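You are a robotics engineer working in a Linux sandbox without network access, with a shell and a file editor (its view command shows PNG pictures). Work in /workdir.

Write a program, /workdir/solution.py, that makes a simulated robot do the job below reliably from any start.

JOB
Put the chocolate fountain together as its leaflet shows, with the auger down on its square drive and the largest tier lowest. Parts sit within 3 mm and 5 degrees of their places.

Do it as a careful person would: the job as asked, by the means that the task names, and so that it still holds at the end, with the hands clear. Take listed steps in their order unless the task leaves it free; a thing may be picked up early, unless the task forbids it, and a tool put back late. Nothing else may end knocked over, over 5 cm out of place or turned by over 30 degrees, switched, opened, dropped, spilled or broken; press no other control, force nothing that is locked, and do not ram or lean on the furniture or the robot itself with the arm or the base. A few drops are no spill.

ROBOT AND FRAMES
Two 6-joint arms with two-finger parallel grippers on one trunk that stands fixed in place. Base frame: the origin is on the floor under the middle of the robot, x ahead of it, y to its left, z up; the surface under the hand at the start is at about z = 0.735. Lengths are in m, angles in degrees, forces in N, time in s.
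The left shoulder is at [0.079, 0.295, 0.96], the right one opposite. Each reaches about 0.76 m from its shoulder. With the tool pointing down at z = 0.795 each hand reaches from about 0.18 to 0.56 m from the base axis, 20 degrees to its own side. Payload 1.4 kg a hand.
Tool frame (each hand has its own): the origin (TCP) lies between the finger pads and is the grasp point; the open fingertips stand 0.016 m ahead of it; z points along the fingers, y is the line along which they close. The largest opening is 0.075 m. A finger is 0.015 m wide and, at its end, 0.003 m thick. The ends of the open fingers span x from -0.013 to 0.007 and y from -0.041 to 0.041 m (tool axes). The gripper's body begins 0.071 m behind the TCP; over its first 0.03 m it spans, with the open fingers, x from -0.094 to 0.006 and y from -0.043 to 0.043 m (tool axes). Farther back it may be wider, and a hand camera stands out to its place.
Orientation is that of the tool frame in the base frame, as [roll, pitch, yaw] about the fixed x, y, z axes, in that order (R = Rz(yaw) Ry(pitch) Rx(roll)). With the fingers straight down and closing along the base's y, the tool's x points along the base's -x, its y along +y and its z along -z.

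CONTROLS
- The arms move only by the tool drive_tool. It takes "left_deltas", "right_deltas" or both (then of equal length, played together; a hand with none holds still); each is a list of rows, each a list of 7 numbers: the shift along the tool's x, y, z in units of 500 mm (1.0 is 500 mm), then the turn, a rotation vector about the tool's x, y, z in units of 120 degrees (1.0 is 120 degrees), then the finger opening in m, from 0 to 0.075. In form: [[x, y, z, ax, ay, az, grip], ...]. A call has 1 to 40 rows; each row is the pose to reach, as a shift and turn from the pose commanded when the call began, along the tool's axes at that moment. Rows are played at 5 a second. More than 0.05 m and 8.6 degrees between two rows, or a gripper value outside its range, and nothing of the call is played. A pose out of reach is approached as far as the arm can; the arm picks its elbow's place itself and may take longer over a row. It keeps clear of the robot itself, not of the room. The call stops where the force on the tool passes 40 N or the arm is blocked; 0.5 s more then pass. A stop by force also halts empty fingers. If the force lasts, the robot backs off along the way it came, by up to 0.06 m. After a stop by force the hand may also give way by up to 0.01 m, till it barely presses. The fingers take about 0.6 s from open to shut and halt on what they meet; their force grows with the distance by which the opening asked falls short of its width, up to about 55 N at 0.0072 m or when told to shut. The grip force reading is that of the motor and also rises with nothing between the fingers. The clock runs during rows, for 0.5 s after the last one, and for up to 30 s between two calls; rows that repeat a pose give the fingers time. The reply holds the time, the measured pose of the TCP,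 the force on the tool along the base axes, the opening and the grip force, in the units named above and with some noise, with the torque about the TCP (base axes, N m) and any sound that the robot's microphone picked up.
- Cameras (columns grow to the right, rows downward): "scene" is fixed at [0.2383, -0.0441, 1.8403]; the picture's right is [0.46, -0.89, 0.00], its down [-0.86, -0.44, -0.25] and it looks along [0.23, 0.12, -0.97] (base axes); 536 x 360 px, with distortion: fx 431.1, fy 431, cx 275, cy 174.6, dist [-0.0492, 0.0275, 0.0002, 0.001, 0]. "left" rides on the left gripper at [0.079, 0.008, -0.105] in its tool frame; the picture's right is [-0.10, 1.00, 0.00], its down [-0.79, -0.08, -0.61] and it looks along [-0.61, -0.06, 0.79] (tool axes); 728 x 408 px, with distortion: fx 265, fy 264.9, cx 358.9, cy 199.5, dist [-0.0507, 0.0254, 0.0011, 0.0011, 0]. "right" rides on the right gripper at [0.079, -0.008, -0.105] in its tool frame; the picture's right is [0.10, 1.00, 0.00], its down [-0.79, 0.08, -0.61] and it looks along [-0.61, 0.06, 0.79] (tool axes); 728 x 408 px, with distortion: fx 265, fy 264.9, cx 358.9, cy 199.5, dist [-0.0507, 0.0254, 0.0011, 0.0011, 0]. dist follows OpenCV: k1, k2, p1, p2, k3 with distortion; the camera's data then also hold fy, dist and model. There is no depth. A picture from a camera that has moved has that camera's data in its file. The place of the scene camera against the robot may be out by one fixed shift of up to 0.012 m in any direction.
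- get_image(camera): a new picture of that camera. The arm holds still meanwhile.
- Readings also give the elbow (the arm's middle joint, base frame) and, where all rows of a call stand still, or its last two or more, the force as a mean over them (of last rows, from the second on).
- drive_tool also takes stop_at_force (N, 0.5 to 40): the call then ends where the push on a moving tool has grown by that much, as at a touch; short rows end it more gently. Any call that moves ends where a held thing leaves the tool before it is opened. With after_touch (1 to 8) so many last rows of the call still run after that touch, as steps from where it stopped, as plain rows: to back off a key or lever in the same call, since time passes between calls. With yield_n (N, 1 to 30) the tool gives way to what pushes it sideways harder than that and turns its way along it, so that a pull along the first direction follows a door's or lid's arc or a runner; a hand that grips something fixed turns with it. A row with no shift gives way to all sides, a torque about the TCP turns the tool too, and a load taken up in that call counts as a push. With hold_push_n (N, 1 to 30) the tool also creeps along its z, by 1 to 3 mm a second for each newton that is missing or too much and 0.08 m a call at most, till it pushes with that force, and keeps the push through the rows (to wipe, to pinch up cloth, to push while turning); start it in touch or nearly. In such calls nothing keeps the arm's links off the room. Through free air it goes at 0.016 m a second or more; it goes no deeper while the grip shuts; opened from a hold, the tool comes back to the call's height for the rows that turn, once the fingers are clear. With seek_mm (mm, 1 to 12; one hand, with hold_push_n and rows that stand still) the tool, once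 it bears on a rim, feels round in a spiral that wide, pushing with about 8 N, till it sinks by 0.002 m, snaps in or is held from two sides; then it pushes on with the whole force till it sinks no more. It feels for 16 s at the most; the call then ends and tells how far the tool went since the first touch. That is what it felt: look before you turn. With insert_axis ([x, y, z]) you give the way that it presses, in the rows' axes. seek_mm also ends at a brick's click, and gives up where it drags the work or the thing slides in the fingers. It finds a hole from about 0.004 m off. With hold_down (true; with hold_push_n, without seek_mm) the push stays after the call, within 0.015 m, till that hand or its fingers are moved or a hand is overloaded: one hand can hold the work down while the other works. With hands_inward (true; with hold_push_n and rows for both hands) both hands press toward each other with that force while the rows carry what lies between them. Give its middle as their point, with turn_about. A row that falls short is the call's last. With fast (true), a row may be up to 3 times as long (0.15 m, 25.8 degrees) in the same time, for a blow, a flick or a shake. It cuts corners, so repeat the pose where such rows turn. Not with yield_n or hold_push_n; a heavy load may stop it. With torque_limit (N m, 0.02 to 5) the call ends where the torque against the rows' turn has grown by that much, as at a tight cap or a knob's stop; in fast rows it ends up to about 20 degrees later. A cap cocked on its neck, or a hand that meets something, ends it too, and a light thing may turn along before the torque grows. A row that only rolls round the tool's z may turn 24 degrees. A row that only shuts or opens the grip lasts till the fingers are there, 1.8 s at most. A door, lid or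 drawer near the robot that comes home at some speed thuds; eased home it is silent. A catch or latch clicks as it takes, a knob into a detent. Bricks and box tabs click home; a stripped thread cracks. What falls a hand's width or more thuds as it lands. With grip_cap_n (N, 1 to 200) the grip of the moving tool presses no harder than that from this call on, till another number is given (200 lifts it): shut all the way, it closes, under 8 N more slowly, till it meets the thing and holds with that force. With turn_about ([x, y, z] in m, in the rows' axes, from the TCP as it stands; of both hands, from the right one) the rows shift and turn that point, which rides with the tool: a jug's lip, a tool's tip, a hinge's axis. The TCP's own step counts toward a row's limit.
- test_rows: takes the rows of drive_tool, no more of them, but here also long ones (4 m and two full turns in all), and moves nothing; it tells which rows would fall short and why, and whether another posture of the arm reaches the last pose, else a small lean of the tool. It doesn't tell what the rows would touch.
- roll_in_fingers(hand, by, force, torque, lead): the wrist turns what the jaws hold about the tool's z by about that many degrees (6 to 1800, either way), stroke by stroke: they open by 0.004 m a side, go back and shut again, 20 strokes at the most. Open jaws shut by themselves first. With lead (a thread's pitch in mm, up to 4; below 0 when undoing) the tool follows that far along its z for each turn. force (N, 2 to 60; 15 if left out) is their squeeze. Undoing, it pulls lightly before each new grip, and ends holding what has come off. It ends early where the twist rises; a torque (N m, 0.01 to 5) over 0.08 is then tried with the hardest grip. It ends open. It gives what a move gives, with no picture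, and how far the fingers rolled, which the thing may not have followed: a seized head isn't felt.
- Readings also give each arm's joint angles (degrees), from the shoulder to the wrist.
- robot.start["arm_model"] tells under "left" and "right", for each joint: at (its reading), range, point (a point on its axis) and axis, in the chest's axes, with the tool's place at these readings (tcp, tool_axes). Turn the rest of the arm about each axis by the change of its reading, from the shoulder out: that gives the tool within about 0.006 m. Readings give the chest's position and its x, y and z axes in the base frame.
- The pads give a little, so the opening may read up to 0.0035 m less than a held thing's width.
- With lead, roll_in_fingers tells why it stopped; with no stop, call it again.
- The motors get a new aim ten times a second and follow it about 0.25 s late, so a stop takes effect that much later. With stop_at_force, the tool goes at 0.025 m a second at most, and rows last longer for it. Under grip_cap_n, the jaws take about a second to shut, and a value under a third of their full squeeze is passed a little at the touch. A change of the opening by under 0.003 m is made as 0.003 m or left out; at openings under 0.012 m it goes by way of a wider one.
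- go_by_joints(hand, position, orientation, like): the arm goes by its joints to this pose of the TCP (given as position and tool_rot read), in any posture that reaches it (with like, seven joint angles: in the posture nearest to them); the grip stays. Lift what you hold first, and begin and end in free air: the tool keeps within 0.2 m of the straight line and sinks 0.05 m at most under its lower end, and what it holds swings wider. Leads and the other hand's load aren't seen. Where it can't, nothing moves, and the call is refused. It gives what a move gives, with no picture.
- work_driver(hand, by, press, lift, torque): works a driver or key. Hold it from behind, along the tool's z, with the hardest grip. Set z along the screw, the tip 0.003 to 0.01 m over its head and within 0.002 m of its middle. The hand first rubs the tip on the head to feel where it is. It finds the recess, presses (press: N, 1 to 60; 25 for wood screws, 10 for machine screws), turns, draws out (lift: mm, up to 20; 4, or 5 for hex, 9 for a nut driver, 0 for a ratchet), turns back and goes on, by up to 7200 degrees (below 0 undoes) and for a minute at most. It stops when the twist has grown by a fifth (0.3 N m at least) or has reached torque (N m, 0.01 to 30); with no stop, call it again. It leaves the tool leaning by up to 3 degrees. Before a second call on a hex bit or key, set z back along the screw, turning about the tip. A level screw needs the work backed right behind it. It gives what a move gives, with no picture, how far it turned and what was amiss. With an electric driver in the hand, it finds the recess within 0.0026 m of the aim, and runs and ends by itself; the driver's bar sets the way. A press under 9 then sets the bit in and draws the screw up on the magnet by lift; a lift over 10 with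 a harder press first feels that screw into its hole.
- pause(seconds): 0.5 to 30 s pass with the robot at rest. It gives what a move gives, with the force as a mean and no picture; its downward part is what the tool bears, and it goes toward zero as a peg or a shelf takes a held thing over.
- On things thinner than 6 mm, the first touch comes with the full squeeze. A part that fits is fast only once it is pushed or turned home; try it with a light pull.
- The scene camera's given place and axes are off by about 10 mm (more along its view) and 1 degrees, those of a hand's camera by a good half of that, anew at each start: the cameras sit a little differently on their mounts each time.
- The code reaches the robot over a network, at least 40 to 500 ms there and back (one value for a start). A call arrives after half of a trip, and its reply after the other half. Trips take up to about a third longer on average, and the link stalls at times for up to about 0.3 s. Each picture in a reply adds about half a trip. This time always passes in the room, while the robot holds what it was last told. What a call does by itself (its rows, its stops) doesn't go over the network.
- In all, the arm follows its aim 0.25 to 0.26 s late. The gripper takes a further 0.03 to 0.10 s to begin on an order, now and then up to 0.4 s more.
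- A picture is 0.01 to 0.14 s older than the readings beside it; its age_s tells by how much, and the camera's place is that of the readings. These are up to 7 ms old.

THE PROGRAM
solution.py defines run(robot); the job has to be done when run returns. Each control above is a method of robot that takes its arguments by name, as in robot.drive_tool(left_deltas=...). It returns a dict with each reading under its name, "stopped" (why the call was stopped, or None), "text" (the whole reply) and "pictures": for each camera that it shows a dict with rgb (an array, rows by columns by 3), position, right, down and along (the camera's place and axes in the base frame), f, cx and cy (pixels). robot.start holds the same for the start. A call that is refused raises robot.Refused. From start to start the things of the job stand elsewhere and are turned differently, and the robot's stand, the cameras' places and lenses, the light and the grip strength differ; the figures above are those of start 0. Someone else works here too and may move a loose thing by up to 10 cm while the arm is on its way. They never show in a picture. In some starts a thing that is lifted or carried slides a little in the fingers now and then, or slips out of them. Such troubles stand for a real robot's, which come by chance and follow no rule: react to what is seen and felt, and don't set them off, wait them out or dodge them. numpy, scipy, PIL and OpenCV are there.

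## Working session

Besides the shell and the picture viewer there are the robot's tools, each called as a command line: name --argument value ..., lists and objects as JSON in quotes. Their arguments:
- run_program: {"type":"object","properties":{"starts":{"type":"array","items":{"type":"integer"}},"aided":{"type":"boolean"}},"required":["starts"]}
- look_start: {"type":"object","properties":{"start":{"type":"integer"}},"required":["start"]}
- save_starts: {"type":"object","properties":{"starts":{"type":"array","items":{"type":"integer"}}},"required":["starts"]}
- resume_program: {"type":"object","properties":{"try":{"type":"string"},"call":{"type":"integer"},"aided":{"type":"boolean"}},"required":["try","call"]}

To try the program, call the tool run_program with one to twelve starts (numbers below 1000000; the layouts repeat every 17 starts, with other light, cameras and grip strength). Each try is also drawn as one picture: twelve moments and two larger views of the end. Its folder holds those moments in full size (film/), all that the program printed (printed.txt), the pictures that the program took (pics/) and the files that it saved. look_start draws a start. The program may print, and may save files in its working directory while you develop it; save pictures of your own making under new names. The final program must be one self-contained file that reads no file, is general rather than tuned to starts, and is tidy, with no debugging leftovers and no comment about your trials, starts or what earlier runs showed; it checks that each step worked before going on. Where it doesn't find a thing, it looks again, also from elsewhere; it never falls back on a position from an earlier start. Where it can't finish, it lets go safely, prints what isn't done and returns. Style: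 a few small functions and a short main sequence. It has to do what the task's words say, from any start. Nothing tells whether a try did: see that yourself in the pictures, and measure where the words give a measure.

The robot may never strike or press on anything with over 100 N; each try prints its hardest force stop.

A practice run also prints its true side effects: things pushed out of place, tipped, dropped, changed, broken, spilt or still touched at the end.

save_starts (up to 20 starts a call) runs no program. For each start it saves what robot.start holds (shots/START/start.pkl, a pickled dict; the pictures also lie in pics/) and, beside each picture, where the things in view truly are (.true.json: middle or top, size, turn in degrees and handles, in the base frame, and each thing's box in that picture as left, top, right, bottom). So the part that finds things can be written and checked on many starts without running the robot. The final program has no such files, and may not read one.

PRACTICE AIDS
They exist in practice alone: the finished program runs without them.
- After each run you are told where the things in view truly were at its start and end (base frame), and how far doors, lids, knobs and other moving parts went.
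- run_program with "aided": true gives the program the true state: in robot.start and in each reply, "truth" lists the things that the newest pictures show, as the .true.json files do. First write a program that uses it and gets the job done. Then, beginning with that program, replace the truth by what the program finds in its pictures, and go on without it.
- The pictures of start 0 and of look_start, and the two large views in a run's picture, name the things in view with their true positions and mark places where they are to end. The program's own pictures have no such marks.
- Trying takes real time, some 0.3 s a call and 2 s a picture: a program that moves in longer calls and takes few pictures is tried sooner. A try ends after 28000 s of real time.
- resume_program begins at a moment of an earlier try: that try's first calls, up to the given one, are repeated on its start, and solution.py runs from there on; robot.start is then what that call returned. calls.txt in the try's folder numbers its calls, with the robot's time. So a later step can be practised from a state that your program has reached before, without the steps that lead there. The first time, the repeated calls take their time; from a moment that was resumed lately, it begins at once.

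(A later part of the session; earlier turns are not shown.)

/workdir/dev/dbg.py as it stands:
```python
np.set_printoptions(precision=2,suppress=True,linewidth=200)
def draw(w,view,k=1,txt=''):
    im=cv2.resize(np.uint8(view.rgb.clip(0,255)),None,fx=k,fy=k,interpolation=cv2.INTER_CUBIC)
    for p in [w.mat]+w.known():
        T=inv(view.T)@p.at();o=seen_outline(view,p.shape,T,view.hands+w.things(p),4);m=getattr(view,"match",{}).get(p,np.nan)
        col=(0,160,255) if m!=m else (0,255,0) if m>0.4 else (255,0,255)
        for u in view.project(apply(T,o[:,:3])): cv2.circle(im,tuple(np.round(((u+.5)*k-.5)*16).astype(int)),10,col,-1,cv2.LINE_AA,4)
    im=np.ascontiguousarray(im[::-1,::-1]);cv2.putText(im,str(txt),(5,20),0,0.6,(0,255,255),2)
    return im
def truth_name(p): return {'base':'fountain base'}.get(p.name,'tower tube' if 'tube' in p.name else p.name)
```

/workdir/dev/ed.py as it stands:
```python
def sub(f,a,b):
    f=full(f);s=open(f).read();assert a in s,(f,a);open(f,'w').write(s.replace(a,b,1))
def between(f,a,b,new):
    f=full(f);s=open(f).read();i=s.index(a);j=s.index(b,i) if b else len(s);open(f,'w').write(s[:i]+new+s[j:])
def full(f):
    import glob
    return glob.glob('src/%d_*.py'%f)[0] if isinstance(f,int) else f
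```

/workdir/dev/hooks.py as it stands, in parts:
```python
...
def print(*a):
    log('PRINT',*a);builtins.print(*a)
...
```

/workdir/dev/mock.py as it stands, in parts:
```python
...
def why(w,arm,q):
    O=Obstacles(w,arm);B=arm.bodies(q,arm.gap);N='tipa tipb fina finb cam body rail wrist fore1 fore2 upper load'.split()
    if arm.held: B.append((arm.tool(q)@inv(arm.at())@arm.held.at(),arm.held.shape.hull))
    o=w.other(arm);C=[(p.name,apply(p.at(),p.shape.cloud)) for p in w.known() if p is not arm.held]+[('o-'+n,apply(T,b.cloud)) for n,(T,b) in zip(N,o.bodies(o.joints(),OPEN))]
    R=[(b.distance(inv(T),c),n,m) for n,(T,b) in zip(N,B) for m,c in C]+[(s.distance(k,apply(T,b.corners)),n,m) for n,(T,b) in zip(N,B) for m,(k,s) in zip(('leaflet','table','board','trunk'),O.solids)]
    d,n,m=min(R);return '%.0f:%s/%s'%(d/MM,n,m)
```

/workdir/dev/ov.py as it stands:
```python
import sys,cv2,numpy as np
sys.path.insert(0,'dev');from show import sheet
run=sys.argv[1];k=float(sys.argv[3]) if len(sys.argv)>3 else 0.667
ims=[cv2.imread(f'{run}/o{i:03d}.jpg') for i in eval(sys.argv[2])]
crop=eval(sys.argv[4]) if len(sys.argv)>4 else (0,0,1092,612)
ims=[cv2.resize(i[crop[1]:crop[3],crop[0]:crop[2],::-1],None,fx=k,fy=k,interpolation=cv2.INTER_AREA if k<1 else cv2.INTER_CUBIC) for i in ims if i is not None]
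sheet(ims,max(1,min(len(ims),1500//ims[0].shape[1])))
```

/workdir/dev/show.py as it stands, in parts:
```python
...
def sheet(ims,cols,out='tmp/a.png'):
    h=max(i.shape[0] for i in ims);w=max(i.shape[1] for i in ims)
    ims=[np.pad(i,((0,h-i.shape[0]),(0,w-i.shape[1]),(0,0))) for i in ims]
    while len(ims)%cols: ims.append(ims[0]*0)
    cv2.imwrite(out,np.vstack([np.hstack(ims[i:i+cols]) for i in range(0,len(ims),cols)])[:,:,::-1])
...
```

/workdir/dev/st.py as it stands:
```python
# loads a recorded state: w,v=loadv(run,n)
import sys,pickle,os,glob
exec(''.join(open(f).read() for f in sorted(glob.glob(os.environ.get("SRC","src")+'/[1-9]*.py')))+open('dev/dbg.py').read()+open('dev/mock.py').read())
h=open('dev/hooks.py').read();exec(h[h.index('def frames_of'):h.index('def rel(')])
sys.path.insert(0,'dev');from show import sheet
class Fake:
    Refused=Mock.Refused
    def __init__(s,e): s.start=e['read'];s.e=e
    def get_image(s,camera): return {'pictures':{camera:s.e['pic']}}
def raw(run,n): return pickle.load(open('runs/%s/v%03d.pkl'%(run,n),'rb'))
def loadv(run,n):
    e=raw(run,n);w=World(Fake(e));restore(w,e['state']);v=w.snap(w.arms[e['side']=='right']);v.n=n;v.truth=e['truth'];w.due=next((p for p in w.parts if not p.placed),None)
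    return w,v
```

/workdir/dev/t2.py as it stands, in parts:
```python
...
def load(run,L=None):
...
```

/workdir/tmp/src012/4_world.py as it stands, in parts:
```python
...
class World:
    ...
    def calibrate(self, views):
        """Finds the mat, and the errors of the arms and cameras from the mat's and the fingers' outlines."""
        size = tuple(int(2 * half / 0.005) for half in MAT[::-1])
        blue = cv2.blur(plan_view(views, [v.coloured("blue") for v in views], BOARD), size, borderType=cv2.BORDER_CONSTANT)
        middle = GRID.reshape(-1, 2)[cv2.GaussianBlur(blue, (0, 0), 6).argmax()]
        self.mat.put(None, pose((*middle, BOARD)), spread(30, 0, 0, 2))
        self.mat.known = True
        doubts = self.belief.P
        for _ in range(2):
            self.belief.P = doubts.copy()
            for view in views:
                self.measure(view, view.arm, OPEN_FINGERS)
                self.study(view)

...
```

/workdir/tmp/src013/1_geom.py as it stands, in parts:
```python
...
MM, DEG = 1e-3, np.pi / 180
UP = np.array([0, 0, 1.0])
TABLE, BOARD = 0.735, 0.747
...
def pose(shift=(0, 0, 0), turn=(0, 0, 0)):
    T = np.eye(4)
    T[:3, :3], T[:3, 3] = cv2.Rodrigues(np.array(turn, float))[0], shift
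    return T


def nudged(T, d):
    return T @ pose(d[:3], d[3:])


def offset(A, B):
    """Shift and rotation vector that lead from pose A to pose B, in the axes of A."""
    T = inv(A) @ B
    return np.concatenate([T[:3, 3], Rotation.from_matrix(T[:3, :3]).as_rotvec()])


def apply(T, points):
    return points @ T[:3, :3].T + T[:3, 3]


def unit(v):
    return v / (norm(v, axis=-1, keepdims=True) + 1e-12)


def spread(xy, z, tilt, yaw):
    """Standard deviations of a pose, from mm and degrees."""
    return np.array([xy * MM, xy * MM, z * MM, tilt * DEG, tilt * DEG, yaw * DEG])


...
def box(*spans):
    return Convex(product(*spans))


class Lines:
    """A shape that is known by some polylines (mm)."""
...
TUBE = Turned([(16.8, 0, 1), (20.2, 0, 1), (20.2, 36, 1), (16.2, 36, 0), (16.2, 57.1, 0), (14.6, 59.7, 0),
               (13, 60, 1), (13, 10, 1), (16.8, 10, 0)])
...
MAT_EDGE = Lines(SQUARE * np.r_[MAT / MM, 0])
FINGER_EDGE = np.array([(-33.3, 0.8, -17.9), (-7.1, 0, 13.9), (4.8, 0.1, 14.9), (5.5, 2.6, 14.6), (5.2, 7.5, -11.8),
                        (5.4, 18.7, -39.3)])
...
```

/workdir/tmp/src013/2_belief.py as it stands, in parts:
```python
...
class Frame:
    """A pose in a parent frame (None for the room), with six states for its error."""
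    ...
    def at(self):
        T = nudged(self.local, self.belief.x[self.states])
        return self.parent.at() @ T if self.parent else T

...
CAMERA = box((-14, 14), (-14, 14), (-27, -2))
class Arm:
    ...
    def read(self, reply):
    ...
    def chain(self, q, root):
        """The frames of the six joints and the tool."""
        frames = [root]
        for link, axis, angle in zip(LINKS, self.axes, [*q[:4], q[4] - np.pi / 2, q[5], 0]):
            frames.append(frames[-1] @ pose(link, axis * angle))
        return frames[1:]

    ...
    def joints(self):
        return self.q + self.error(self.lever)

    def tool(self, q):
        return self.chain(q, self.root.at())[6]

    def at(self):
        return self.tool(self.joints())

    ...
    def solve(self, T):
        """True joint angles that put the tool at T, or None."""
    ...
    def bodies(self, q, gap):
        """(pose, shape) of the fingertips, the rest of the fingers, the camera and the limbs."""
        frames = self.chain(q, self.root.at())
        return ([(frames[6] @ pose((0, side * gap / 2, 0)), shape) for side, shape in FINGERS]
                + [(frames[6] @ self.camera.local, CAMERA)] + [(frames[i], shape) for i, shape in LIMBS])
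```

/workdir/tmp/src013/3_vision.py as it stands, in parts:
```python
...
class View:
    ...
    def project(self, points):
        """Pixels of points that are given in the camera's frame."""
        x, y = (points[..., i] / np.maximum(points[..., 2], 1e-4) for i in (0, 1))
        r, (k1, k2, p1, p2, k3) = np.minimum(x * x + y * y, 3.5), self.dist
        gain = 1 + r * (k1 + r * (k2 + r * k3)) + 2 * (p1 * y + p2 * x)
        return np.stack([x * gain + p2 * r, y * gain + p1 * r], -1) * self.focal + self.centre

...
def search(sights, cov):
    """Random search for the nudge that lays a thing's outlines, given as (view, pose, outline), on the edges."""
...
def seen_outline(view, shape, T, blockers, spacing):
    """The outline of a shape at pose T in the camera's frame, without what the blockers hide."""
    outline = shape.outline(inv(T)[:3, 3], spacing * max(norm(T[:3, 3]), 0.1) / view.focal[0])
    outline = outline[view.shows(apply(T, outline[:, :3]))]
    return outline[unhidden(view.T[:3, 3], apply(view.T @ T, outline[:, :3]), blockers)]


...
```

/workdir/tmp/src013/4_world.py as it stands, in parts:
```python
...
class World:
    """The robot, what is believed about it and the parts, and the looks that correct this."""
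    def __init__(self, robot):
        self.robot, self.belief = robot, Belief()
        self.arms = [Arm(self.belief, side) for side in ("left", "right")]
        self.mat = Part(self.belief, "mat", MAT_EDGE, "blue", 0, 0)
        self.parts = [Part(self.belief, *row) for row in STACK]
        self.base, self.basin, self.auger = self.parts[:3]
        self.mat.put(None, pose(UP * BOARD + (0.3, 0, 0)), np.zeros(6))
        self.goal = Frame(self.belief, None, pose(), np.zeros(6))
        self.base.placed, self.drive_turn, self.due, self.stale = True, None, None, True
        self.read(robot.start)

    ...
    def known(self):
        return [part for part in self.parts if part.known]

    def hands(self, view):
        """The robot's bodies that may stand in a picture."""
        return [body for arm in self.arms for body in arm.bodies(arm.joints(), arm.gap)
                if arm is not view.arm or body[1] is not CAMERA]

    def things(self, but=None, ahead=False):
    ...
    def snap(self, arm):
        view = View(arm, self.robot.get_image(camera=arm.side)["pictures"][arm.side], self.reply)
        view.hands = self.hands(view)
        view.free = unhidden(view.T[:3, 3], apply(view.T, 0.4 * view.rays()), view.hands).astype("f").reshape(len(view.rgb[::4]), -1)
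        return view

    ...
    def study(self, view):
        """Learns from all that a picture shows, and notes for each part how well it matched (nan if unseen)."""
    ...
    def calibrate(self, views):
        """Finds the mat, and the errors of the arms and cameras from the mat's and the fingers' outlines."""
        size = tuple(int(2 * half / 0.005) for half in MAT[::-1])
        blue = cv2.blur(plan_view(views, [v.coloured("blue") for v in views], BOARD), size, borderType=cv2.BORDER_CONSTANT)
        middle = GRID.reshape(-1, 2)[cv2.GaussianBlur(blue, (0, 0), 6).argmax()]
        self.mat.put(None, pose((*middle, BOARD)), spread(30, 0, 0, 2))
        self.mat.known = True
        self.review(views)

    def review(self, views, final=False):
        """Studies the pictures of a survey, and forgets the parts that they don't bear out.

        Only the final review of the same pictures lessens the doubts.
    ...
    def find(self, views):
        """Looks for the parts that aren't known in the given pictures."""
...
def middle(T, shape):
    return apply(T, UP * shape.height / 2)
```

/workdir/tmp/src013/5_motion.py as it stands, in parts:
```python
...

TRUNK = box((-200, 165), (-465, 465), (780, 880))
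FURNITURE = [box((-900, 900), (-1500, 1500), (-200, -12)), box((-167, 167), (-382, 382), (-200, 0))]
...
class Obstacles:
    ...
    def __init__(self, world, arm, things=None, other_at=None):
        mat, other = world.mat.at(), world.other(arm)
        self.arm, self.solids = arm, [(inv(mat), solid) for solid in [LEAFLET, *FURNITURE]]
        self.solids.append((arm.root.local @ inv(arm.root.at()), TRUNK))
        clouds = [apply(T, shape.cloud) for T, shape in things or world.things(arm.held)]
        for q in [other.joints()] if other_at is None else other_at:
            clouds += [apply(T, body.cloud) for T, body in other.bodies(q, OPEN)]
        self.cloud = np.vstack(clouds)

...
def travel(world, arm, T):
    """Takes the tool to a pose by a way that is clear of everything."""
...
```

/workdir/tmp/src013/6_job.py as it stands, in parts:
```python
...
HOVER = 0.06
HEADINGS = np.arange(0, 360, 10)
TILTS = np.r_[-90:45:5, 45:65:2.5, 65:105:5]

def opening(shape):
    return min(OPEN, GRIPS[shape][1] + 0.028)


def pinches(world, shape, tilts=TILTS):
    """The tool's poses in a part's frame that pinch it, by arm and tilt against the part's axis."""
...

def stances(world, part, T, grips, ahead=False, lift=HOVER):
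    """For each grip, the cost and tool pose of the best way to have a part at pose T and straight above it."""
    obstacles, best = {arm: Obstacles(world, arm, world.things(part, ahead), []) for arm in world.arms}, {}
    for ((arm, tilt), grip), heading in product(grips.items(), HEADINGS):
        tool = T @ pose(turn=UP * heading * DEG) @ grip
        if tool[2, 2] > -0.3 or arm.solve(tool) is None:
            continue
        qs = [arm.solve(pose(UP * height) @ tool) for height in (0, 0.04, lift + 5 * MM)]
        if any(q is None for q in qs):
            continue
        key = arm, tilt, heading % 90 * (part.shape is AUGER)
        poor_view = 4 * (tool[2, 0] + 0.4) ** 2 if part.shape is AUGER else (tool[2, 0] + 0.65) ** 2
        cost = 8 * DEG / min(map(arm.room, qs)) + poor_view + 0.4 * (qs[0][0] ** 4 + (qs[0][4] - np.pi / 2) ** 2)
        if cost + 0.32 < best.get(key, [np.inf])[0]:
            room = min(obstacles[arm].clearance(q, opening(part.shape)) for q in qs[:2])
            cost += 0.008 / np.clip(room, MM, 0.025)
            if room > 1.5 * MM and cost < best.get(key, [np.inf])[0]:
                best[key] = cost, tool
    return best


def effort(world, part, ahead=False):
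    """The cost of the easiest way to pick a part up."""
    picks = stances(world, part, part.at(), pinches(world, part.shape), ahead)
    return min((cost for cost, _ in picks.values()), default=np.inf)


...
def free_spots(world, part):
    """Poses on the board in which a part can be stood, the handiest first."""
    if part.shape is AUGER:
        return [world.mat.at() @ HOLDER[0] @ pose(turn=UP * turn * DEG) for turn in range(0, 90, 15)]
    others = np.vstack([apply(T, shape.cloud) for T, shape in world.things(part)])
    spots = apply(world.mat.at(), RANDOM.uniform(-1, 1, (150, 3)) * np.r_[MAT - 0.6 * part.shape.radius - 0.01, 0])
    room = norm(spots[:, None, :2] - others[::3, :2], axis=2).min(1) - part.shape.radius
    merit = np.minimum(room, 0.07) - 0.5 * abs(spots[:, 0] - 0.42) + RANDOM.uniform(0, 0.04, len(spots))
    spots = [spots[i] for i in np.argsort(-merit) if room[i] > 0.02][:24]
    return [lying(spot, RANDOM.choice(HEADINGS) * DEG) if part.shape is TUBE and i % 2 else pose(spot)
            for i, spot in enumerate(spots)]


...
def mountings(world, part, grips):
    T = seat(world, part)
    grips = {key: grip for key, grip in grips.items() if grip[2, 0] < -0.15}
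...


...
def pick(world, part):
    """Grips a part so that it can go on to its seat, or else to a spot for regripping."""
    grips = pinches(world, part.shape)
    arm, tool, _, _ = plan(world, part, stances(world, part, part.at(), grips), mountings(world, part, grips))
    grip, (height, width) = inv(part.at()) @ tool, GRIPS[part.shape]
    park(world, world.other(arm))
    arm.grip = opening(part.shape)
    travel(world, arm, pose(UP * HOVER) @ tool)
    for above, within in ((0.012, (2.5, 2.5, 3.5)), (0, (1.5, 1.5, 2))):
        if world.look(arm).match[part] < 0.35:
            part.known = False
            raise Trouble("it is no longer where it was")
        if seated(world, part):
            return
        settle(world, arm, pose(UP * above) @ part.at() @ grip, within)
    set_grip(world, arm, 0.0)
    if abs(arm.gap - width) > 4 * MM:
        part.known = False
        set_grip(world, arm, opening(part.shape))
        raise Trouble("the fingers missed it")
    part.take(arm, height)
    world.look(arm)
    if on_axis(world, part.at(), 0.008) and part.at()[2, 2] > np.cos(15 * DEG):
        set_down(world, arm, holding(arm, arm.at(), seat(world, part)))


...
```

View /workdir/tmp/a.png

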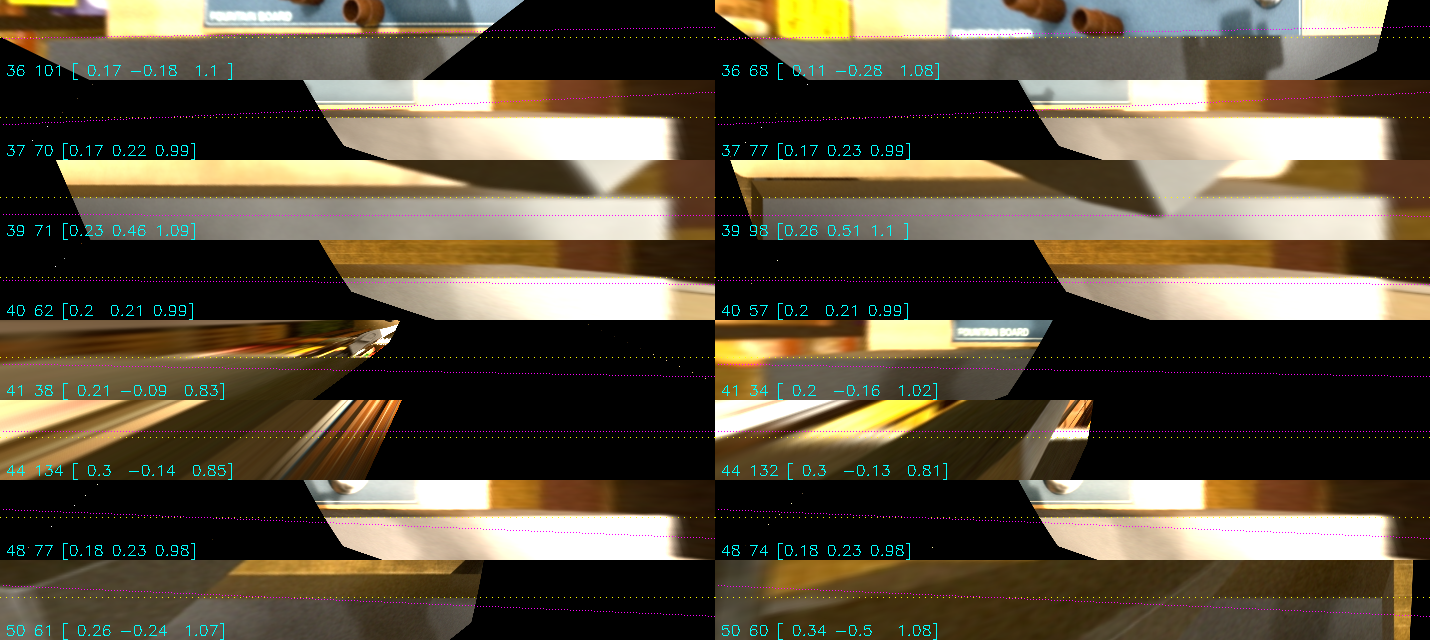

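```bash
cd /workdir && export OMP_NUM_THREADS=1 OPENBLAS_NUM_THREADS=1 && cat > tmp/a.py <<'E'
exec(open('dev/st.py').read())
U=np.array([MM,MM,MM,DEG,DEG,DEG])
for r in sorted(glob.glob('runs/013_*')):
    run=r[5:];w,v=loadv(run,60)
    tb=[t for n in range(10) for t in raw(run,n)['truth'] if t['name']=='fountain board'][0]
    M=pose((*tb['centre'][:2],BOARD),UP*(tb['yaw']+90)*DEG)
    for a in w.arms:
        D=[]
        for n in range(0,60,3):
            o=raw(run,n)['read'];q=np.delete(o[a.side+'_joint angles'],2)*DEG
            T=pose(o[a.side+'_position'],Rotation.from_euler('xyz',o[a.side+'_tool_rot'],True).as_rotvec())
            D.append((T-a.chain(q,a.root.local)[6])[:3,3]/MM)
        print(run,a.side,offset(a.root.local,M@inv(w.mat.at())@a.root.at())/U,np.mean(D,0),np.std(D,0))
for s in range(4):
    st=pickle.load(open(f'shots/{s}/start.pkl','rb'));print([st['arm_model'][k]['joints'][0] if 'joints' in st['arm_model'][k] else str(st['arm_model'][k])[:200] for k in('left','right')])
E
python3 tmp/a.py
```

```text
013_start36 left [ 8.68 -1.59 -3.86  0.05 -1.08  0.89] [ 0.11 -0.08 -0.13] [0.16 0.33 0.28]
013_start36 right [16.39 -7.95 -1.17 -0.29 -1.01  0.31] [ 0.21  0.2  -0.11] [0.14 0.24 0.25]
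013_start37 left [ 7.13  2.47 -2.35  0.11 -0.67  0.43] [ 0.09 -0.23 -0.03] [0.24 0.29 0.31]
013_start37 right [24.55 -1.28 -7.94 -0.37 -0.65 -0.14] [ 0.19  0.1  -0.14] [0.16 0.2  0.23]
013_start39 left [-9.15  0.11 -1.74 -0.22 -1.25  0.12] [ 0.22 -0.13 -0.06] [0.14 0.28 0.24]
013_start39 right [-10.19   0.66  -2.98  -0.02  -1.11   0.23] [ 0.25  0.07 -0.09] [0.19 0.22 0.33]
013_start40 left [ 4.45  3.38 -3.68  0.06 -1.25  0.04] [ 0.23 -0.15 -0.06] [0.2  0.26 0.32]
013_start40 right [ 2.01  1.22 -5.66  0.07 -0.95  0.04] [ 0.29  0.12 -0.03] [0.18 0.32 0.34]
013_start41 left [-1.24  0.12 -2.73 -0.07 -0.36 -0.17] [ 0.22 -0.11 -0.02] [0.14 0.29 0.25]
013_start41 right [-7.99 -0.35 -1.24  0.05 -1.09 -0.13] [ 0.18  0.17 -0.07] [0.23 0.22 0.22]
013_start44 left [13.87  5.15 -9.6  -0.24 -1.75  0.62] [ 0.09 -0.19 -0.12] [0.18 0.25 0.28]
013_start44 right [13.72 -5.39 -4.24 -0.31 -1.77  0.3 ] [ 0.24  0.07 -0.04] [0.24 0.2  0.33]
013_start48 left [10.35 -2.55 -2.5  -0.31 -0.74 -0.57] [ 0.17 -0.12  0.04] [0.28 0.23 0.3 ]
013_start48 right [-7.26 -3.11 -0.7  -0.23 -1.33 -0.62] [ 0.22  0.2  -0.12] [0.16 0.26 0.26]
013_start50 left [13.8   3.56 -1.58 -0.31 -1.13 -0.04] [ 0.09 -0.04 -0.04] [0.23 0.26 0.19]
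013_start50 right [-4.65 -1.75 -1.87 -0.02 -1.02 -0.57] [ 0.25  0.06 -0.09] [0.25 0.25 0.27]
["{'at': [14.73, 11.37, 0.0, 91.29, 77.52, 90.31, 14.71], 'range': [[-148.0, 173.0], [-88.0, 118.0], [0.0, 0.0], [2.0, 175.0], [-88.0, 88.0], [2.0, 178.0], [-118.0, 118.0]], 'point': [[0.06, 0.3, -0.040", "{'at': [43.36, 15.36, 0.0, 86.26, 78.74, 90.33, 43.1], 'range': [[-148.0, 173.0], [-88.0, 118.0], [0.0, 0.0], [2.0, 175.0], [-88.0, 88.0], [2.0, 178.0], [-118.0, 118.0]], 'point': [[0.06, -0.3, -0.040"]
["{'at': [31.14, 15.96, 0.0, 85.38, 78.63, 89.69, 31.07], 'range': [[-148.0, 173.0], [-88.0, 118.0], [0.0, 0.0], [2.0, 175.0], [-88.0, 88.0], [2.0, 178.0], [-118.0, 118.0]], 'point': [[0.06, 0.3, -0.040", "{'at': [32.52, 18.16, 0.0, 82.49, 79.26, 90.23, 32.26], 'range': [[-148.0, 173.0], [-88.0, 118.0], [0.0, 0.0], [2.0, 175.0], [-88.0, 88.0], [2.0, 178.0], [-118.0, 118.0]], 'point': [[0.06, -0.3, -0.04"]
["{'at': [27.8, 9.93, 0.0, 92.82, 77.13, 90.19, 27.66], 'range': [[-148.0, 173.0], [-88.0, 118.0], [0.0, 0.0], [2.0, 175.0], [-88.0, 88.0], [2.0, 178.0], [-118.0, 118.0]], 'point': [[0.06, 0.3, -0.0409]", "{'at': [41.85, 12.12, 0.0, 90.09, 77.42, 89.58, 41.67], 'range': [[-148.0, 173.0], [-88.0, 118.0], [0.0, 0.0], [2.0, 175.0], [-88.0, 88.0], [2.0, 178.0], [-118.0, 118.0]], 'point': [[0.06, -0.3, -0.04"]
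["{'at': [24.02, 4.2, 0.0, 92.09, 83.72, 90.02, 24.03], 'range': [[-148.0, 173.0], [-88.0, 118.0], [0.0, 0.0], [2.0, 175.0], [-88.0, 88.0], [2.0, 178.0], [-118.0, 118.0]], 'point': [[0.06, 0.3, -0.0409]", "{'at': [44.96, 18.72, 0.0, 81.6, 79.06, 90.07, 44.79], 'range': [[-148.0, 173.0], [-88.0, 118.0], [0.0, 0.0], [2.0, 175.0], [-88.0, 88.0], [2.0, 178.0], [-118.0, 118.0]], 'point': [[0.06, -0.3, -0.040"]
```

```bash
cd /workdir && export OMP_NUM_THREADS=1 OPENBLAS_NUM_THREADS=1 && cat > tmp/e.py <<'E'
exec(open('dev/ed.py').read())
sub(1,'''FINGER_EDGE = ''','''SHELF = box((-200, 165), (-436, 436), (792, 861))
SHELF_EDGES = Lines([(100, -434, 858), (163, -434, 858), (163, 434, 858), (100, 434, 858)],
                    [(163, -434, 794), (163, 434, 794)])
FINGER_EDGE = ''')
sub(4,'''        self.goal = Frame(self.belief, None, pose(), np.zeros(6))
''','''        self.goal, self.trunk = Frame(self.belief, None, pose(), np.zeros(6)), pose()
''')
sub(4,'''        return [body for arm in self.arms for body in arm.bodies(arm.joints(), arm.gap)
                if arm is not view.arm or body[1] is not CAMERA]
''','''        return [(self.trunk, SHELF)] + [body for arm in self.arms for body in arm.bodies(arm.joints(), arm.gap)
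                                        if arm is not view.arm or body[1] is not CAMERA]
''')
sub(4,'''        self.mat.known = True
        self.review(views)
''','''        self.mat.known = True
        self.review(views)
        sights = [(view, inv(view.T), seen_outline(view, SHELF_EDGES, inv(view.T), view.hands[1:], 2)) for view in views]
        nudge, self.sc = search([sight for sight in sights if len(sight[2])], np.diag(spread(10, 1, 0, 1) ** 2))
        self.trunk = nudged(pose(), nudge)
''')
sub(4,'"""Finds the mat, and the errors of the arms and cameras from the mat\'s and the fingers\' outlines."""','"""Finds the mat, the errors of the arms and cameras from its outline, and the shelf of the robot\'s trunk."""')
sub(5,'TRUNK = box((-200, 165), (-465, 465), (780, 880))','''# What each arm's controller keeps out of, going by its own readings.
KEEP_OUT = box((-200, 165), (-465, 465), (788, 880))''')
sub(5,'''        self.solids.append((arm.root.local @ inv(arm.root.at()), TRUNK))
''','''        self.solids += [(arm.root.local @ inv(arm.root.at()), KEEP_OUT), (inv(world.trunk), SHELF)]
''')
sub(6,'''def stances(''','''def over(tool, distance):
    """A tool pose raised as steeply as the plane between the fingers allows."""
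    return pose(distance * unit(UP - tool[2, 1] * tool[:3, 1])) @ tool


def stances(''')
sub(6,'arm.solve(pose(UP * height) @ tool) for height in (0, 0.04','arm.solve(over(tool, height)) for height in (0, 0.04')
sub(6,'travel(world, arm, pose(UP * HOVER) @ tool)','travel(world, arm, over(tool, HOVER))')
sub(6,'pose(UP * above) @ part.at() @ grip, within','over(part.at() @ grip, above), within')
sub('dev/mock.py',"'board','trunk')","'board','keepout','shelf')")
E
python3 tmp/e.py; cat > tmp/a.py <<'E'
exec(open('dev/st.py').read())
U=np.array([MM,MM,MM,DEG,DEG,DEG])
for r in sorted(glob.glob('runs/013_*')+glob.glob('runs/012_*')):
    run=r[5:];F=Fake(raw(run,0));w=World(F);V=[]
    for n in range(10):
        F.e=e=raw(run,n);w.read(e['read']);V.append(w.snap(w.arms[e['side']=='right']))
    tb=[t for n in range(10) for t in raw(run,n)['truth'] if t['name']=='fountain board'][0]
    M=pose((*tb['centre'][:2],BOARD),UP*(tb['yaw']+90)*DEG)
    w.calibrate(V);X=pose((.163,0,.858));a=offset(X,M@inv(w.mat.at())@w.trunk@X)/U
    w.review(V);w.find(V);w.review(V);w.review(V,True)
    print(run,a,offset(X,M@inv(w.mat.at())@w.trunk@X)/U,'%.2f'%w.sc,len(w.known()),flush=True)
E
python3 tmp/a.py
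```

```text
012_start20 [ 9.41  0.02  0.54  0.    0.   -0.35] [ 9.17 -0.17  0.54  0.    0.   -0.36] 0.41 10
012_start23 [ 3.7   3.92 -0.98  0.    0.    0.37] [ 3.61  3.47 -0.98  0.    0.    0.23] 0.28 10
012_start26 [-1.48 -0.01 -0.14  0.    0.    0.43] [-2.06 -0.47 -0.14  0.    0.    0.44] 0.31 10
012_start33 [-3.76 -3.87  0.02  0.    0.    0.42] [-4.17 -4.08  0.02  0.    0.    0.39] 0.31 10
013_start36 [1.16 1.17 1.83 0.   0.   0.26] [1.02 1.08 1.83 0.   0.   0.38] 0.47 10
013_start37 [ 6.72 -0.52  0.1   0.    0.   -0.62] [ 6.4  -0.53  0.1   0.    0.   -0.57] 0.40 10
013_start39 [-6.28  2.13  0.09  0.    0.   -0.43] [-6.85  1.45  0.09  0.    0.   -0.42] 0.44 10
013_start40 [-2.31  1.81  0.98  0.    0.    0.1 ] [-2.18  2.19  0.98  0.    0.    0.03] 0.43 10
013_start41 [-6.24 -0.34 -0.19  0.    0.   -0.38] [-6.51 -0.54 -0.19  0.    0.   -0.38] 0.52 10
013_start44 [-2.06 -2.8   1.52  0.    0.    0.54] [-1.64 -2.63  1.52  0.    0.    0.5 ] 0.35 10
013_start48 [-0.92 -0.12  0.53  0.    0.    0.2 ] [-1.45 -0.39  0.53  0.    0.    0.15] 0.38 10
013_start50 [-2.36  0.23  0.04  0.    0.    0.51] [-3.07 -0.09  0.04  0.    0.    0.5 ] 0.31 10
```

```bash
cd /workdir && export OMP_NUM_THREADS=1 OPENBLAS_NUM_THREADS=1 && cat > tmp/b.py <<'E'
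exec(open('dev/st.py').read())
out=[]
for run in ('012_start20','013_start39'):
    F=Fake(raw(run,0));w=World(F);V=[]
    for n in range(10):
        F.e=e=raw(run,n);w.read(e['read']);V.append(w.snap(w.arms[e['side']=='right']))
    w.calibrate(V)
    for n,v in enumerate(V):
        o=seen_outline(v,SHELF_EDGES,inv(v.T)@w.trunk,v.hands[1:],2);print(n,len(o),end='; ')
        if n in(0,1,3,5,6,8):
            im=np.uint8(v.rgb.clip(0,255)).copy()
            for u in v.project(apply(inv(v.T)@w.trunk,o[:,:3])): cv2.circle(im,tuple(u.round().astype(int)),1,(255,0,255),-1)
            out.append(cv2.resize(im[::-1,::-1],None,fx=.68,fy=.68,interpolation=cv2.INTER_AREA))
sheet(out,3)
E
python3 tmp/b.py
```

```text
0 73; 1 95; 2 0; 3 50; 4 0; 5 64; 6 113; 7 0; 8 51; 9 84; 0 67; 1 94; 2 0; 3 42; 4 0; 5 59; 6 96; 7 0; 8 38; 9 0; 
```

View /workdir/tmp/a.png

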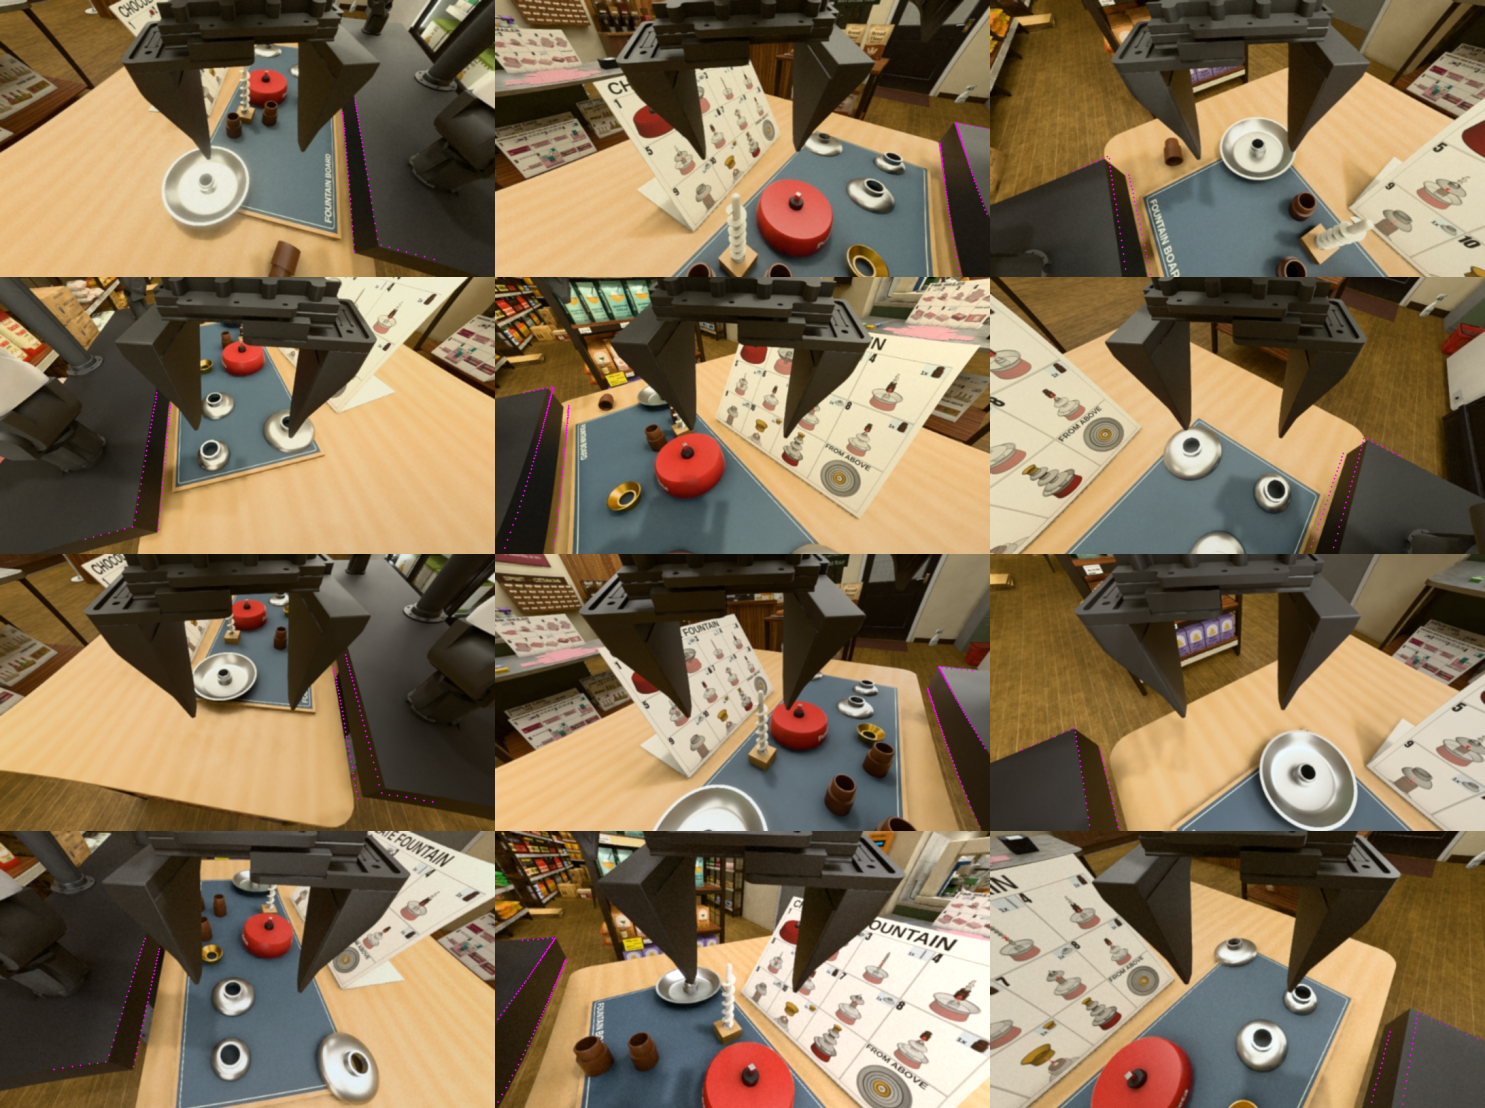

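```bash
cd /workdir && export OMP_NUM_THREADS=1 OPENBLAS_NUM_THREADS=1 && cat > tmp/e.py <<'E'
exec(open('dev/ed.py').read())
sub(4,'''        self.review(views)
        sights''','''        for _ in range(2):
            self.review(views)
        sights''')
E
python3 tmp/e.py; python3 tmp/a.py
```

```text
012_start20 [0.2  0.01 0.68 0.   0.   0.05] [-0.04 -0.15  0.68  0.    0.    0.05] 0.59 10
012_start23 [-0.84  0.02  0.69  0.    0.    0.1 ] [-0.89 -0.12  0.69  0.    0.    0.05] 0.55 10
012_start26 [-0.97 -0.01  0.25  0.    0.    0.19] [-1.56 -0.63  0.25  0.    0.    0.28] 0.65 10
012_start33 [-2.77 -0.66  0.67  0.    0.   -0.23] [-2.9  -1.74  0.67  0.    0.   -0.14] 0.43 10
013_start36 [ 0.09 -2.06  1.33  0.    0.    0.32] [ 0.05 -2.27  1.33  0.    0.    0.41] 0.62 10
013_start37 [ 0.01 -0.71  1.13  0.    0.   -0.07] [-0.22 -0.76  1.13  0.    0.    0.01] 0.56 10
013_start39 [-0.68  0.64  0.71  0.    0.    0.13] [-0.91  0.27  0.71  0.    0.    0.14] 0.63 10
013_start40 [-3.97 -1.35  0.46  0.    0.    0.03] [-4.05 -1.18  0.46  0.    0.   -0.01] 0.44 10
013_start41 [-1.14 -0.3   0.28  0.    0.    0.04] [-1.08 -0.54  0.28  0.    0.    0.09] 0.73 10
013_start44 [-2.16 -4.26  0.18  0.    0.    0.37] [-1.88 -4.32  0.18  0.    0.    0.37] 0.50 10
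013_start48 [-0.93 -0.42  0.21  0.    0.    0.19] [-1.18 -0.88  0.21  0.    0.    0.21] 0.71 10
013_start50 [-0.52  0.07  0.42  0.    0.    0.11] [-0.96 -0.22  0.42  0.    0.    0.11] 0.47 10
```

```bash
cd /workdir && export OMP_NUM_THREADS=1 OPENBLAS_NUM_THREADS=1 && cat > tmp/e.py <<'E'
exec(open('dev/ed.py').read())
sub(4,'nudge, self.sc = search','nudge, _ = search')
E
python3 tmp/e.py; cat > tmp/a.py <<'E'
exec(open('dev/st.py').read())
def settrunk(w,run):
    tb=[t for n in range(10) for t in raw(run,n)['truth'] if t['name']=='fountain board'][0]
    w.trunk=w.mat.at()@inv(pose((*tb['centre'][:2],BOARD),UP*(tb['yaw']+90)*DEG))
w,v=loadv('013_start36',37);settrunk(w,'013_start36');w.study(v);print({p.name:round(m,2) for p,m in v.match.items()})
def show(w,p):
    S=stances(w,p,p.at(),pinches(w,p.shape));Mo=mountings(w,p,pinches(w,p.shape));p.known=False
    for k,(c,T) in S.items():
        k[0].gap=opening(p.shape);print(k[0].side,k[1],'%.1f'%c,'%.1f'%Mo.get(k,[99])[0],'lean %.0f'%(np.arcsin(T[2,1])/DEG),(k[0].solve(T)/DEG).round(),why(w,k[0],k[0].solve(T)))
    p.known=True
show(w,w.parts[3])
w,v=loadv('013_start50',len(glob.glob('runs/013_start50/v*.pkl'))-1);settrunk(w,'013_start50');print();show(w,w.parts[7])
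E
python3 tmp/a.py
```

```text
{'base': np.float32(0.98), 'basin': np.float32(0.67), 'auger': nan, 'lower tube': nan, 'large tier': np.float32(0.75), 'middle tube': np.float32(0.83), 'medium tier': np.float32(0.79), 'upper tube': nan, 'small tier': np.float32(0.81), 'crown': nan, 'mat': np.float64(0.95)}
left -15.0 2.8 99.0 lean -0 [ 50.  29. 116.  46.  78.  49.] 5:tipb/keepout
left -10.0 2.6 99.0 lean -0 [ 52.  26. 119.  42.  81.  51.] 6:tipb/keepout
left -5.0 2.4 99.0 lean -0 [ 54.  22. 122.  39.  85.  54.] 6:tipb/keepout
left 0.0 2.3 99.0 lean -0 [ 57.  19. 125.  36.  89.  56.] 6:tipb/keepout
right -15.0 4.0 99.0 lean -0 [60. 44. 89. 55. 76. 59.] -39:fore1/o-body
right -10.0 3.7 99.0 lean -0 [62. 41. 92. 52. 80. 61.] -38:fore2/o-wrist
right -5.0 3.5 99.0 lean -0 [64. 39. 95. 49. 84. 63.] -40:fore1/o-wrist
right 0.0 3.2 99.0 lean -0 [66. 36. 98. 46. 89. 65.] -37:fore1/o-fore1
```

```bash
cd /workdir && export OMP_NUM_THREADS=1 OPENBLAS_NUM_THREADS=1 && sed -n '2,4p' tmp/a.py >> dev/st.py && cat > tmp/b.py <<'E'
exec(open('dev/st.py').read())
w,v=loadv('013_start50',len(glob.glob('runs/013_start50/v*.pkl'))-1);settrunk(w,'013_start50')
p=w.parts[7];print(middle(p.at(),p.shape)/MM,apply(w.arms[0].root.local@inv(w.arms[0].root.at()),middle(p.at(),p.shape))/MM,w.belief.x[w.arms[0].offsets]/DEG)
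arm=w.arms[0];res=[];p.known=False
for (a,tilt),g in pinches(w,p.shape).items():
    if a is arm:
        for hd in HEADINGS:
            tool=p.at()@pose(turn=UP*hd*DEG)@g
            if tool[2,2]>-.3: continue
            qs=[arm.solve(over(tool,z)) for z in (0,.04,.065)]
            if all(q is not None for q in qs):
                arm.gap=opening(TUBE);res.append((min(int(why(w,arm,q).split(':')[0]) for q in qs[:2]),tilt,hd,[why(w,arm,q) for q in qs],(qs[0]/DEG).round()))
for x in [r for r in res if r[1] in(60,80)]: print(*x)
E
python3 tmp/b.py
```

```text
[197.73 318.95 756.15] [186.08 315.22 755.94] [-0.42 -0.27  0.81  2.52 -1.39  1.89]
-28 60.0 0 ['-28:fina/keepout', '-23:fina/keepout', '-15:fina/keepout'] [-48.  30. 143.  33.  73.  33.]
-15 60.0 10 ['-15:fina/keepout', '-10:fina/keepout', '-5:fina/keepout'] [-44.  33. 138.  39.  78.  41.]
-8 60.0 20 ['-8:fina/keepout', '4:fina/keepout', '13:fina/keepout'] [-40.  38. 132.  46.  82.  49.]
-3 60.0 30 ['-3:fina/keepout', '12:tipa/keepout', '25:tipa/keepout'] [-37.  43. 126.  53.  85.  55.]
-5 60.0 40 ['-5:tipb/table', '20:tipa/keepout', '37:tipa/keepout'] [-34.  50. 119.  60.  88.  62.]
-8 60.0 50 ['-8:tipb/table', '18:tipb/table', '34:tipb/table'] [-32.  56. 113.  68.  90.  68.]
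-45 60.0 300 ['-45:cam/keepout', '-45:cam/keepout', '-38:cam/keepout'] [-81.  51. 144.  31.  39. -35.]
-46 60.0 310 ['-46:cam/keepout', '-43:wrist/keepout', '-41:body/keepout'] [-77.  43. 148.  25.  44. -20.]
-45 60.0 320 ['-30:cam/keepout', '-45:body/keepout', '-45:body/keepout'] [-71.  36. 150.  22.  50.  -7.]
-45 60.0 330 ['-32:body/keepout', '-45:body/keepout', '-41:fina/keepout'] [-66.  32. 151.  22.  56.   5.]
-46 60.0 340 ['-46:body/keepout', '-42:fina/keepout', '-40:fina/keepout'] [-60.  29. 149.  24.  62.  15.]
-38 60.0 350 ['-35:fina/keepout', '-38:fina/keepout', '-28:fina/keepout'] [-54.  29. 146.  28.  68.  25.]
-30 80.0 0 ['-30:fina/keepout', '-25:fina/keepout', '-14:fina/keepout'] [-38.  10. 156.  21.  83.  47.]
-16 80.0 10 ['-16:fina/keepout', '-8:fina/keepout', '-2:fina/keepout'] [-32.  17. 149.  29.  88.  54.]
-5 80.0 20 ['-5:fina/keepout', '5:tipa/keepout', '14:tipa/keepout'] [-28.  24. 141.  38.  92.  60.]
1 80.0 30 ['1:tipb/table', '13:tipa/keepout', '26:tipa/keepout'] [-24.  32. 133.  47.  95.  65.]
-3 80.0 40 ['-3:tipb/table', '22:tipa/keepout', '38:tipa/keepout'] [-22.  41. 125.  56.  97.  70.]
-7 80.0 50 ['-7:tipb/table', '19:tipb/table', '35:tipb/table'] [-20.  50. 117.  65.  99.  74.]
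-10 80.0 60 ['-10:tipb/table', '10:tipb/table', '23:tipb/table'] [-19.  59. 108.  74. 100.  79.]
-46 80.0 290 ['-46:wrist/keepout', '-45:cam/keepout', '-45:cam/keepout'] [-100.   56.  152.   21.   33.  -50.]
-45 80.0 300 ['-45:cam/keepout', '-44:wrist/keepout', '-46:cam/keepout'] [-94.  43. 161.   7.  36. -30.]
-45 80.0 310 ['-45:cam/keepout', '-34:wrist/keepout', '-44:fina/keepout'] [-86.  30. 167.  -2.  42. -12.]
-46 80.0 320 ['-42:cam/keepout', '-46:fina/keepout', '-44:rail/keepout'] [-76.  19. 170.  -4.  50.   4.]
-42 80.0 330 ['-42:body/keepout', '-42:rail/keepout', '-45:fina/keepout'] [-65.  10. 170.   0.  59.  18.]
-41 80.0 340 ['-41:wrist/keepout', '-37:fina/keepout', '-41:fina/keepout'] [-54.   6. 167.   6.  69.  30.]
-43 80.0 350 ['-43:fina/keepout', '-40:fina/keepout', '-29:fina/keepout'] [-45.   6. 162.  14.  77.  39.]
```

```bash
cd /workdir && export OMP_NUM_THREADS=1 OPENBLAS_NUM_THREADS=1 && cat > tmp/e.py <<'E'
exec(open('dev/ed.py').read())
sub(6,'GRIPS[shape][1] + 0.028','GRIPS[shape][1] + 0.023')
sub(6,'''            cost += 0.008 / np.clip(room, MM, 0.025)
            if room > 1.5 * MM and''','''            cost += 0.008 / np.clip(room, MM, 0.025) + max(1 - room / MM, 0)
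            if room > -2 * MM and''')
sub(6,'product(grips.items(), HEADINGS):','product(grips.items(), range(0, 360, 10 if T[2, 2] > 0.9 else 5)):')
sub(6,'HEADINGS = np.arange(0, 360, 10)\n','')
sub(6,'RANDOM.choice(HEADINGS) * DEG','RANDOM.uniform(0, 2 * np.pi)')
E
python3 tmp/e.py; cat >> tmp/a.py <<'E'
for dx in (3,3,3,3):
    p=w.parts[7];p.local=pose((-dx*MM,0,0))@p.local;print(effort(w,p))
E
python3 tmp/a.py | cut -c1-100; python3 dev/ov.py runs/013_start39 "[70,81]" 0.68;  grep ' = survey' runs/013_start39/log.txt | grep -o "('large[^)]*)"; grep -B8 -A2 'slipped' runs/013_start39/log.txt | grep -v TRUTH| sed 's/  */ /g' | cut -c1-200 | grep -E 'drive|look'; sed -n '30,37p;288,293p' runs/013_start39/calls.txt | cut -c1-250
```

```text
{'base': np.float32(0.98), 'basin': np.float32(0.67), 'auger': nan, 'lower tube': nan, 'large tier':
left -20.0 10.4 99.0 lean -0 [ 51.  35. 108.  53.  76.  38.] 0:tipb/keepout
left -15.0 2.8 99.0 lean -0 [ 50.  29. 116.  46.  78.  49.] 6:tipb/keepout
left -10.0 2.6 99.0 lean -0 [ 52.  26. 119.  42.  81.  51.] 6:tipb/keepout
left -5.0 2.4 99.0 lean -0 [ 54.  22. 122.  39.  85.  54.] 6:tipb/keepout
left 0.0 2.3 99.0 lean -0 [ 57.  19. 125.  36.  89.  56.] 6:tipb/keepout
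left 5.0 10.0 99.0 lean -0 [ 59.  17. 128.  33.  93.  59.] 0:body/keepout
right -20.0 7.2 99.0 lean -0 [59. 48. 85. 59. 72. 56.] -30:fore1/o-body
right -15.0 4.0 99.0 lean -0 [60. 44. 89. 55. 76. 59.] -39:fore1/o-body
right -10.0 3.7 99.0 lean -0 [62. 41. 92. 52. 80. 61.] -38:fore2/o-wrist
right -5.0 3.5 99.0 lean -0 [64. 39. 95. 49. 84. 63.] -40:fore1/o-wrist
right 0.0 3.2 99.0 lean -0 [66. 36. 98. 46. 89. 65.] -37:fore1/o-fore1
right 5.0 12.1 99.0 lean -0 [ 68.  34. 100.  44.  93.  67.] -40:fore1/o-fore1

left -65.0 9.3 99.0 lean -30 [ -15.   30.  135.   52.   76. -107.] 1:tipa/table
left -60.0 10.1 99.0 lean -30 [ -19.   32.  133.   55.   73. -111.] 0:tipa/table
left -55.0 12.5 99.0 lean -35 [ -21.   38.  127.   60.   72. -112.] -2:tipa/table
left 52.5 12.1 1.1 lean 25 [-42.  46. 125.  53.  80.  48.] -1:fina/keepout
left 57.5 12.2 1.0 lean 35 [-37.  48. 122.  57.  85.  58.] -2:tipb/table
left 60.0 11.6 1.0 lean 30 [-37.  43. 126.  53.  85.  55.] -1:fina/keepout
left 62.5 9.8 0.9 lean 30 [-35.  42. 127.  52.  86.  57.] 1:tipb/table
left 65.0 9.5 0.9 lean 30 [-34.  40. 128.  51.  87.  58.] 1:tipb/table
left 70.0 5.6 0.9 lean 25 [-32.  34. 133.  45.  88.  57.] 2:fina/keepout
left 75.0 5.6 99.0 lean 25 [-29.  31. 135.  44.  91.  60.] 2:fina/keepout
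left 80.0 4.6 99.0 lean 30 [-24.  32. 133.  47.  95.  65.] 2:tipb/table
left 85.0 3.8 99.0 lean 30 [-21.  30. 135.  46.  98.  68.] 3:tipb/table
left 90.0 4.0 99.0 lean 30 [-17.  29. 136.  45. 101.  71.] 2:tipb/table
left 95.0 4.5 99.0 lean 30 [-13.  27. 137.  44. 104.  74.] 2:tipb/table
left 100.0 5.4 99.0 lean 30 [-10.  26. 138.  44. 107.  77.] 2:tipb/table
5.3959244537502515
9.223200191445242
10.549597732070596
11.172172469177006
('large tier', [0.536, -0.469, 0.763], 0)
('large tier', [0.536, -0.469, 0.763], 0)
('large tier', [0.535, -0.468, 0.76], 9)
 drive l t89/169 [443 186 822] e [-5.4 1.4 -6.8] L [-0.8 -0.1 -1.1] F [ 1 1 -2] g38.4/59 T[440 184 816]/1 
 look 13 l c33 base:68 basi:76 auge:57 d [-0. -0. -0.1] basin@[ 6.4 309.4 3. ] t[ 1. -0.4] dh[ 0.1 -0. -0. -0. -0.2]
 drive l t94/177 [466 145 981] e L [0. 0. 0.] F [0 0 1] g68.1/0 
 drive l t94/177 [466 145 981] e [ 27.2 264.9 118. ] L [0. 0. 0.] F [0 0 1] g68.1/0 
 drive l t98/180 [ 348 419 1001] e [ 0.8 -0.1 -1.2] L [0. 0. 0.] F [ 1 -1 0] g75.0/0 
 drive r t670/1210 [ 266 -100 859] e [-1.9 -1.1 -2.8] L [ 0.8 -0.5 -0.6] F [ 1 0 -1] g32.0/58 T[257 -94 834]/0 
 look 97 r c290 basi:73 larg:93 midd:94 mat:98 d [-0.9 0.2 -0.4] middle tube@[-177.6 32.2 -65.1] t[-0. 0.2] dh[-0.1 0.1 -0. 0. 0. ]
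 drive r t675/1217 [ 263 -111 943] e L [0. 0. 0.] F [0 0 1] g59.8/0 
 drive r t675/1217 [ 263 -111 943] e [-172.5 16.3 -106.4] L [0. 0. 0.] F [0 0 1] g59.8/0 
 drive r t679/1221 [ 300 -439 1060] e [0.2 1.5 0.1] L [0. 0. 0.] F [-1 1 -1] g59.8/0 
30 85.8 s drive_tool
31 86.1 s get_image
32 89.3 s drive_tool
33 89.7 s get_image
34 92.8 s drive_tool
35 94.2 s drive_tool
36 98.0 s drive_tool
37 98.4 s get_image
288 666.6 s get_image
289 669.9 s drive_tool
290 670.2 s get_image
291 673.1 s drive_tool
292 674.6 s drive_tool
293 678.8 s drive_tool
```

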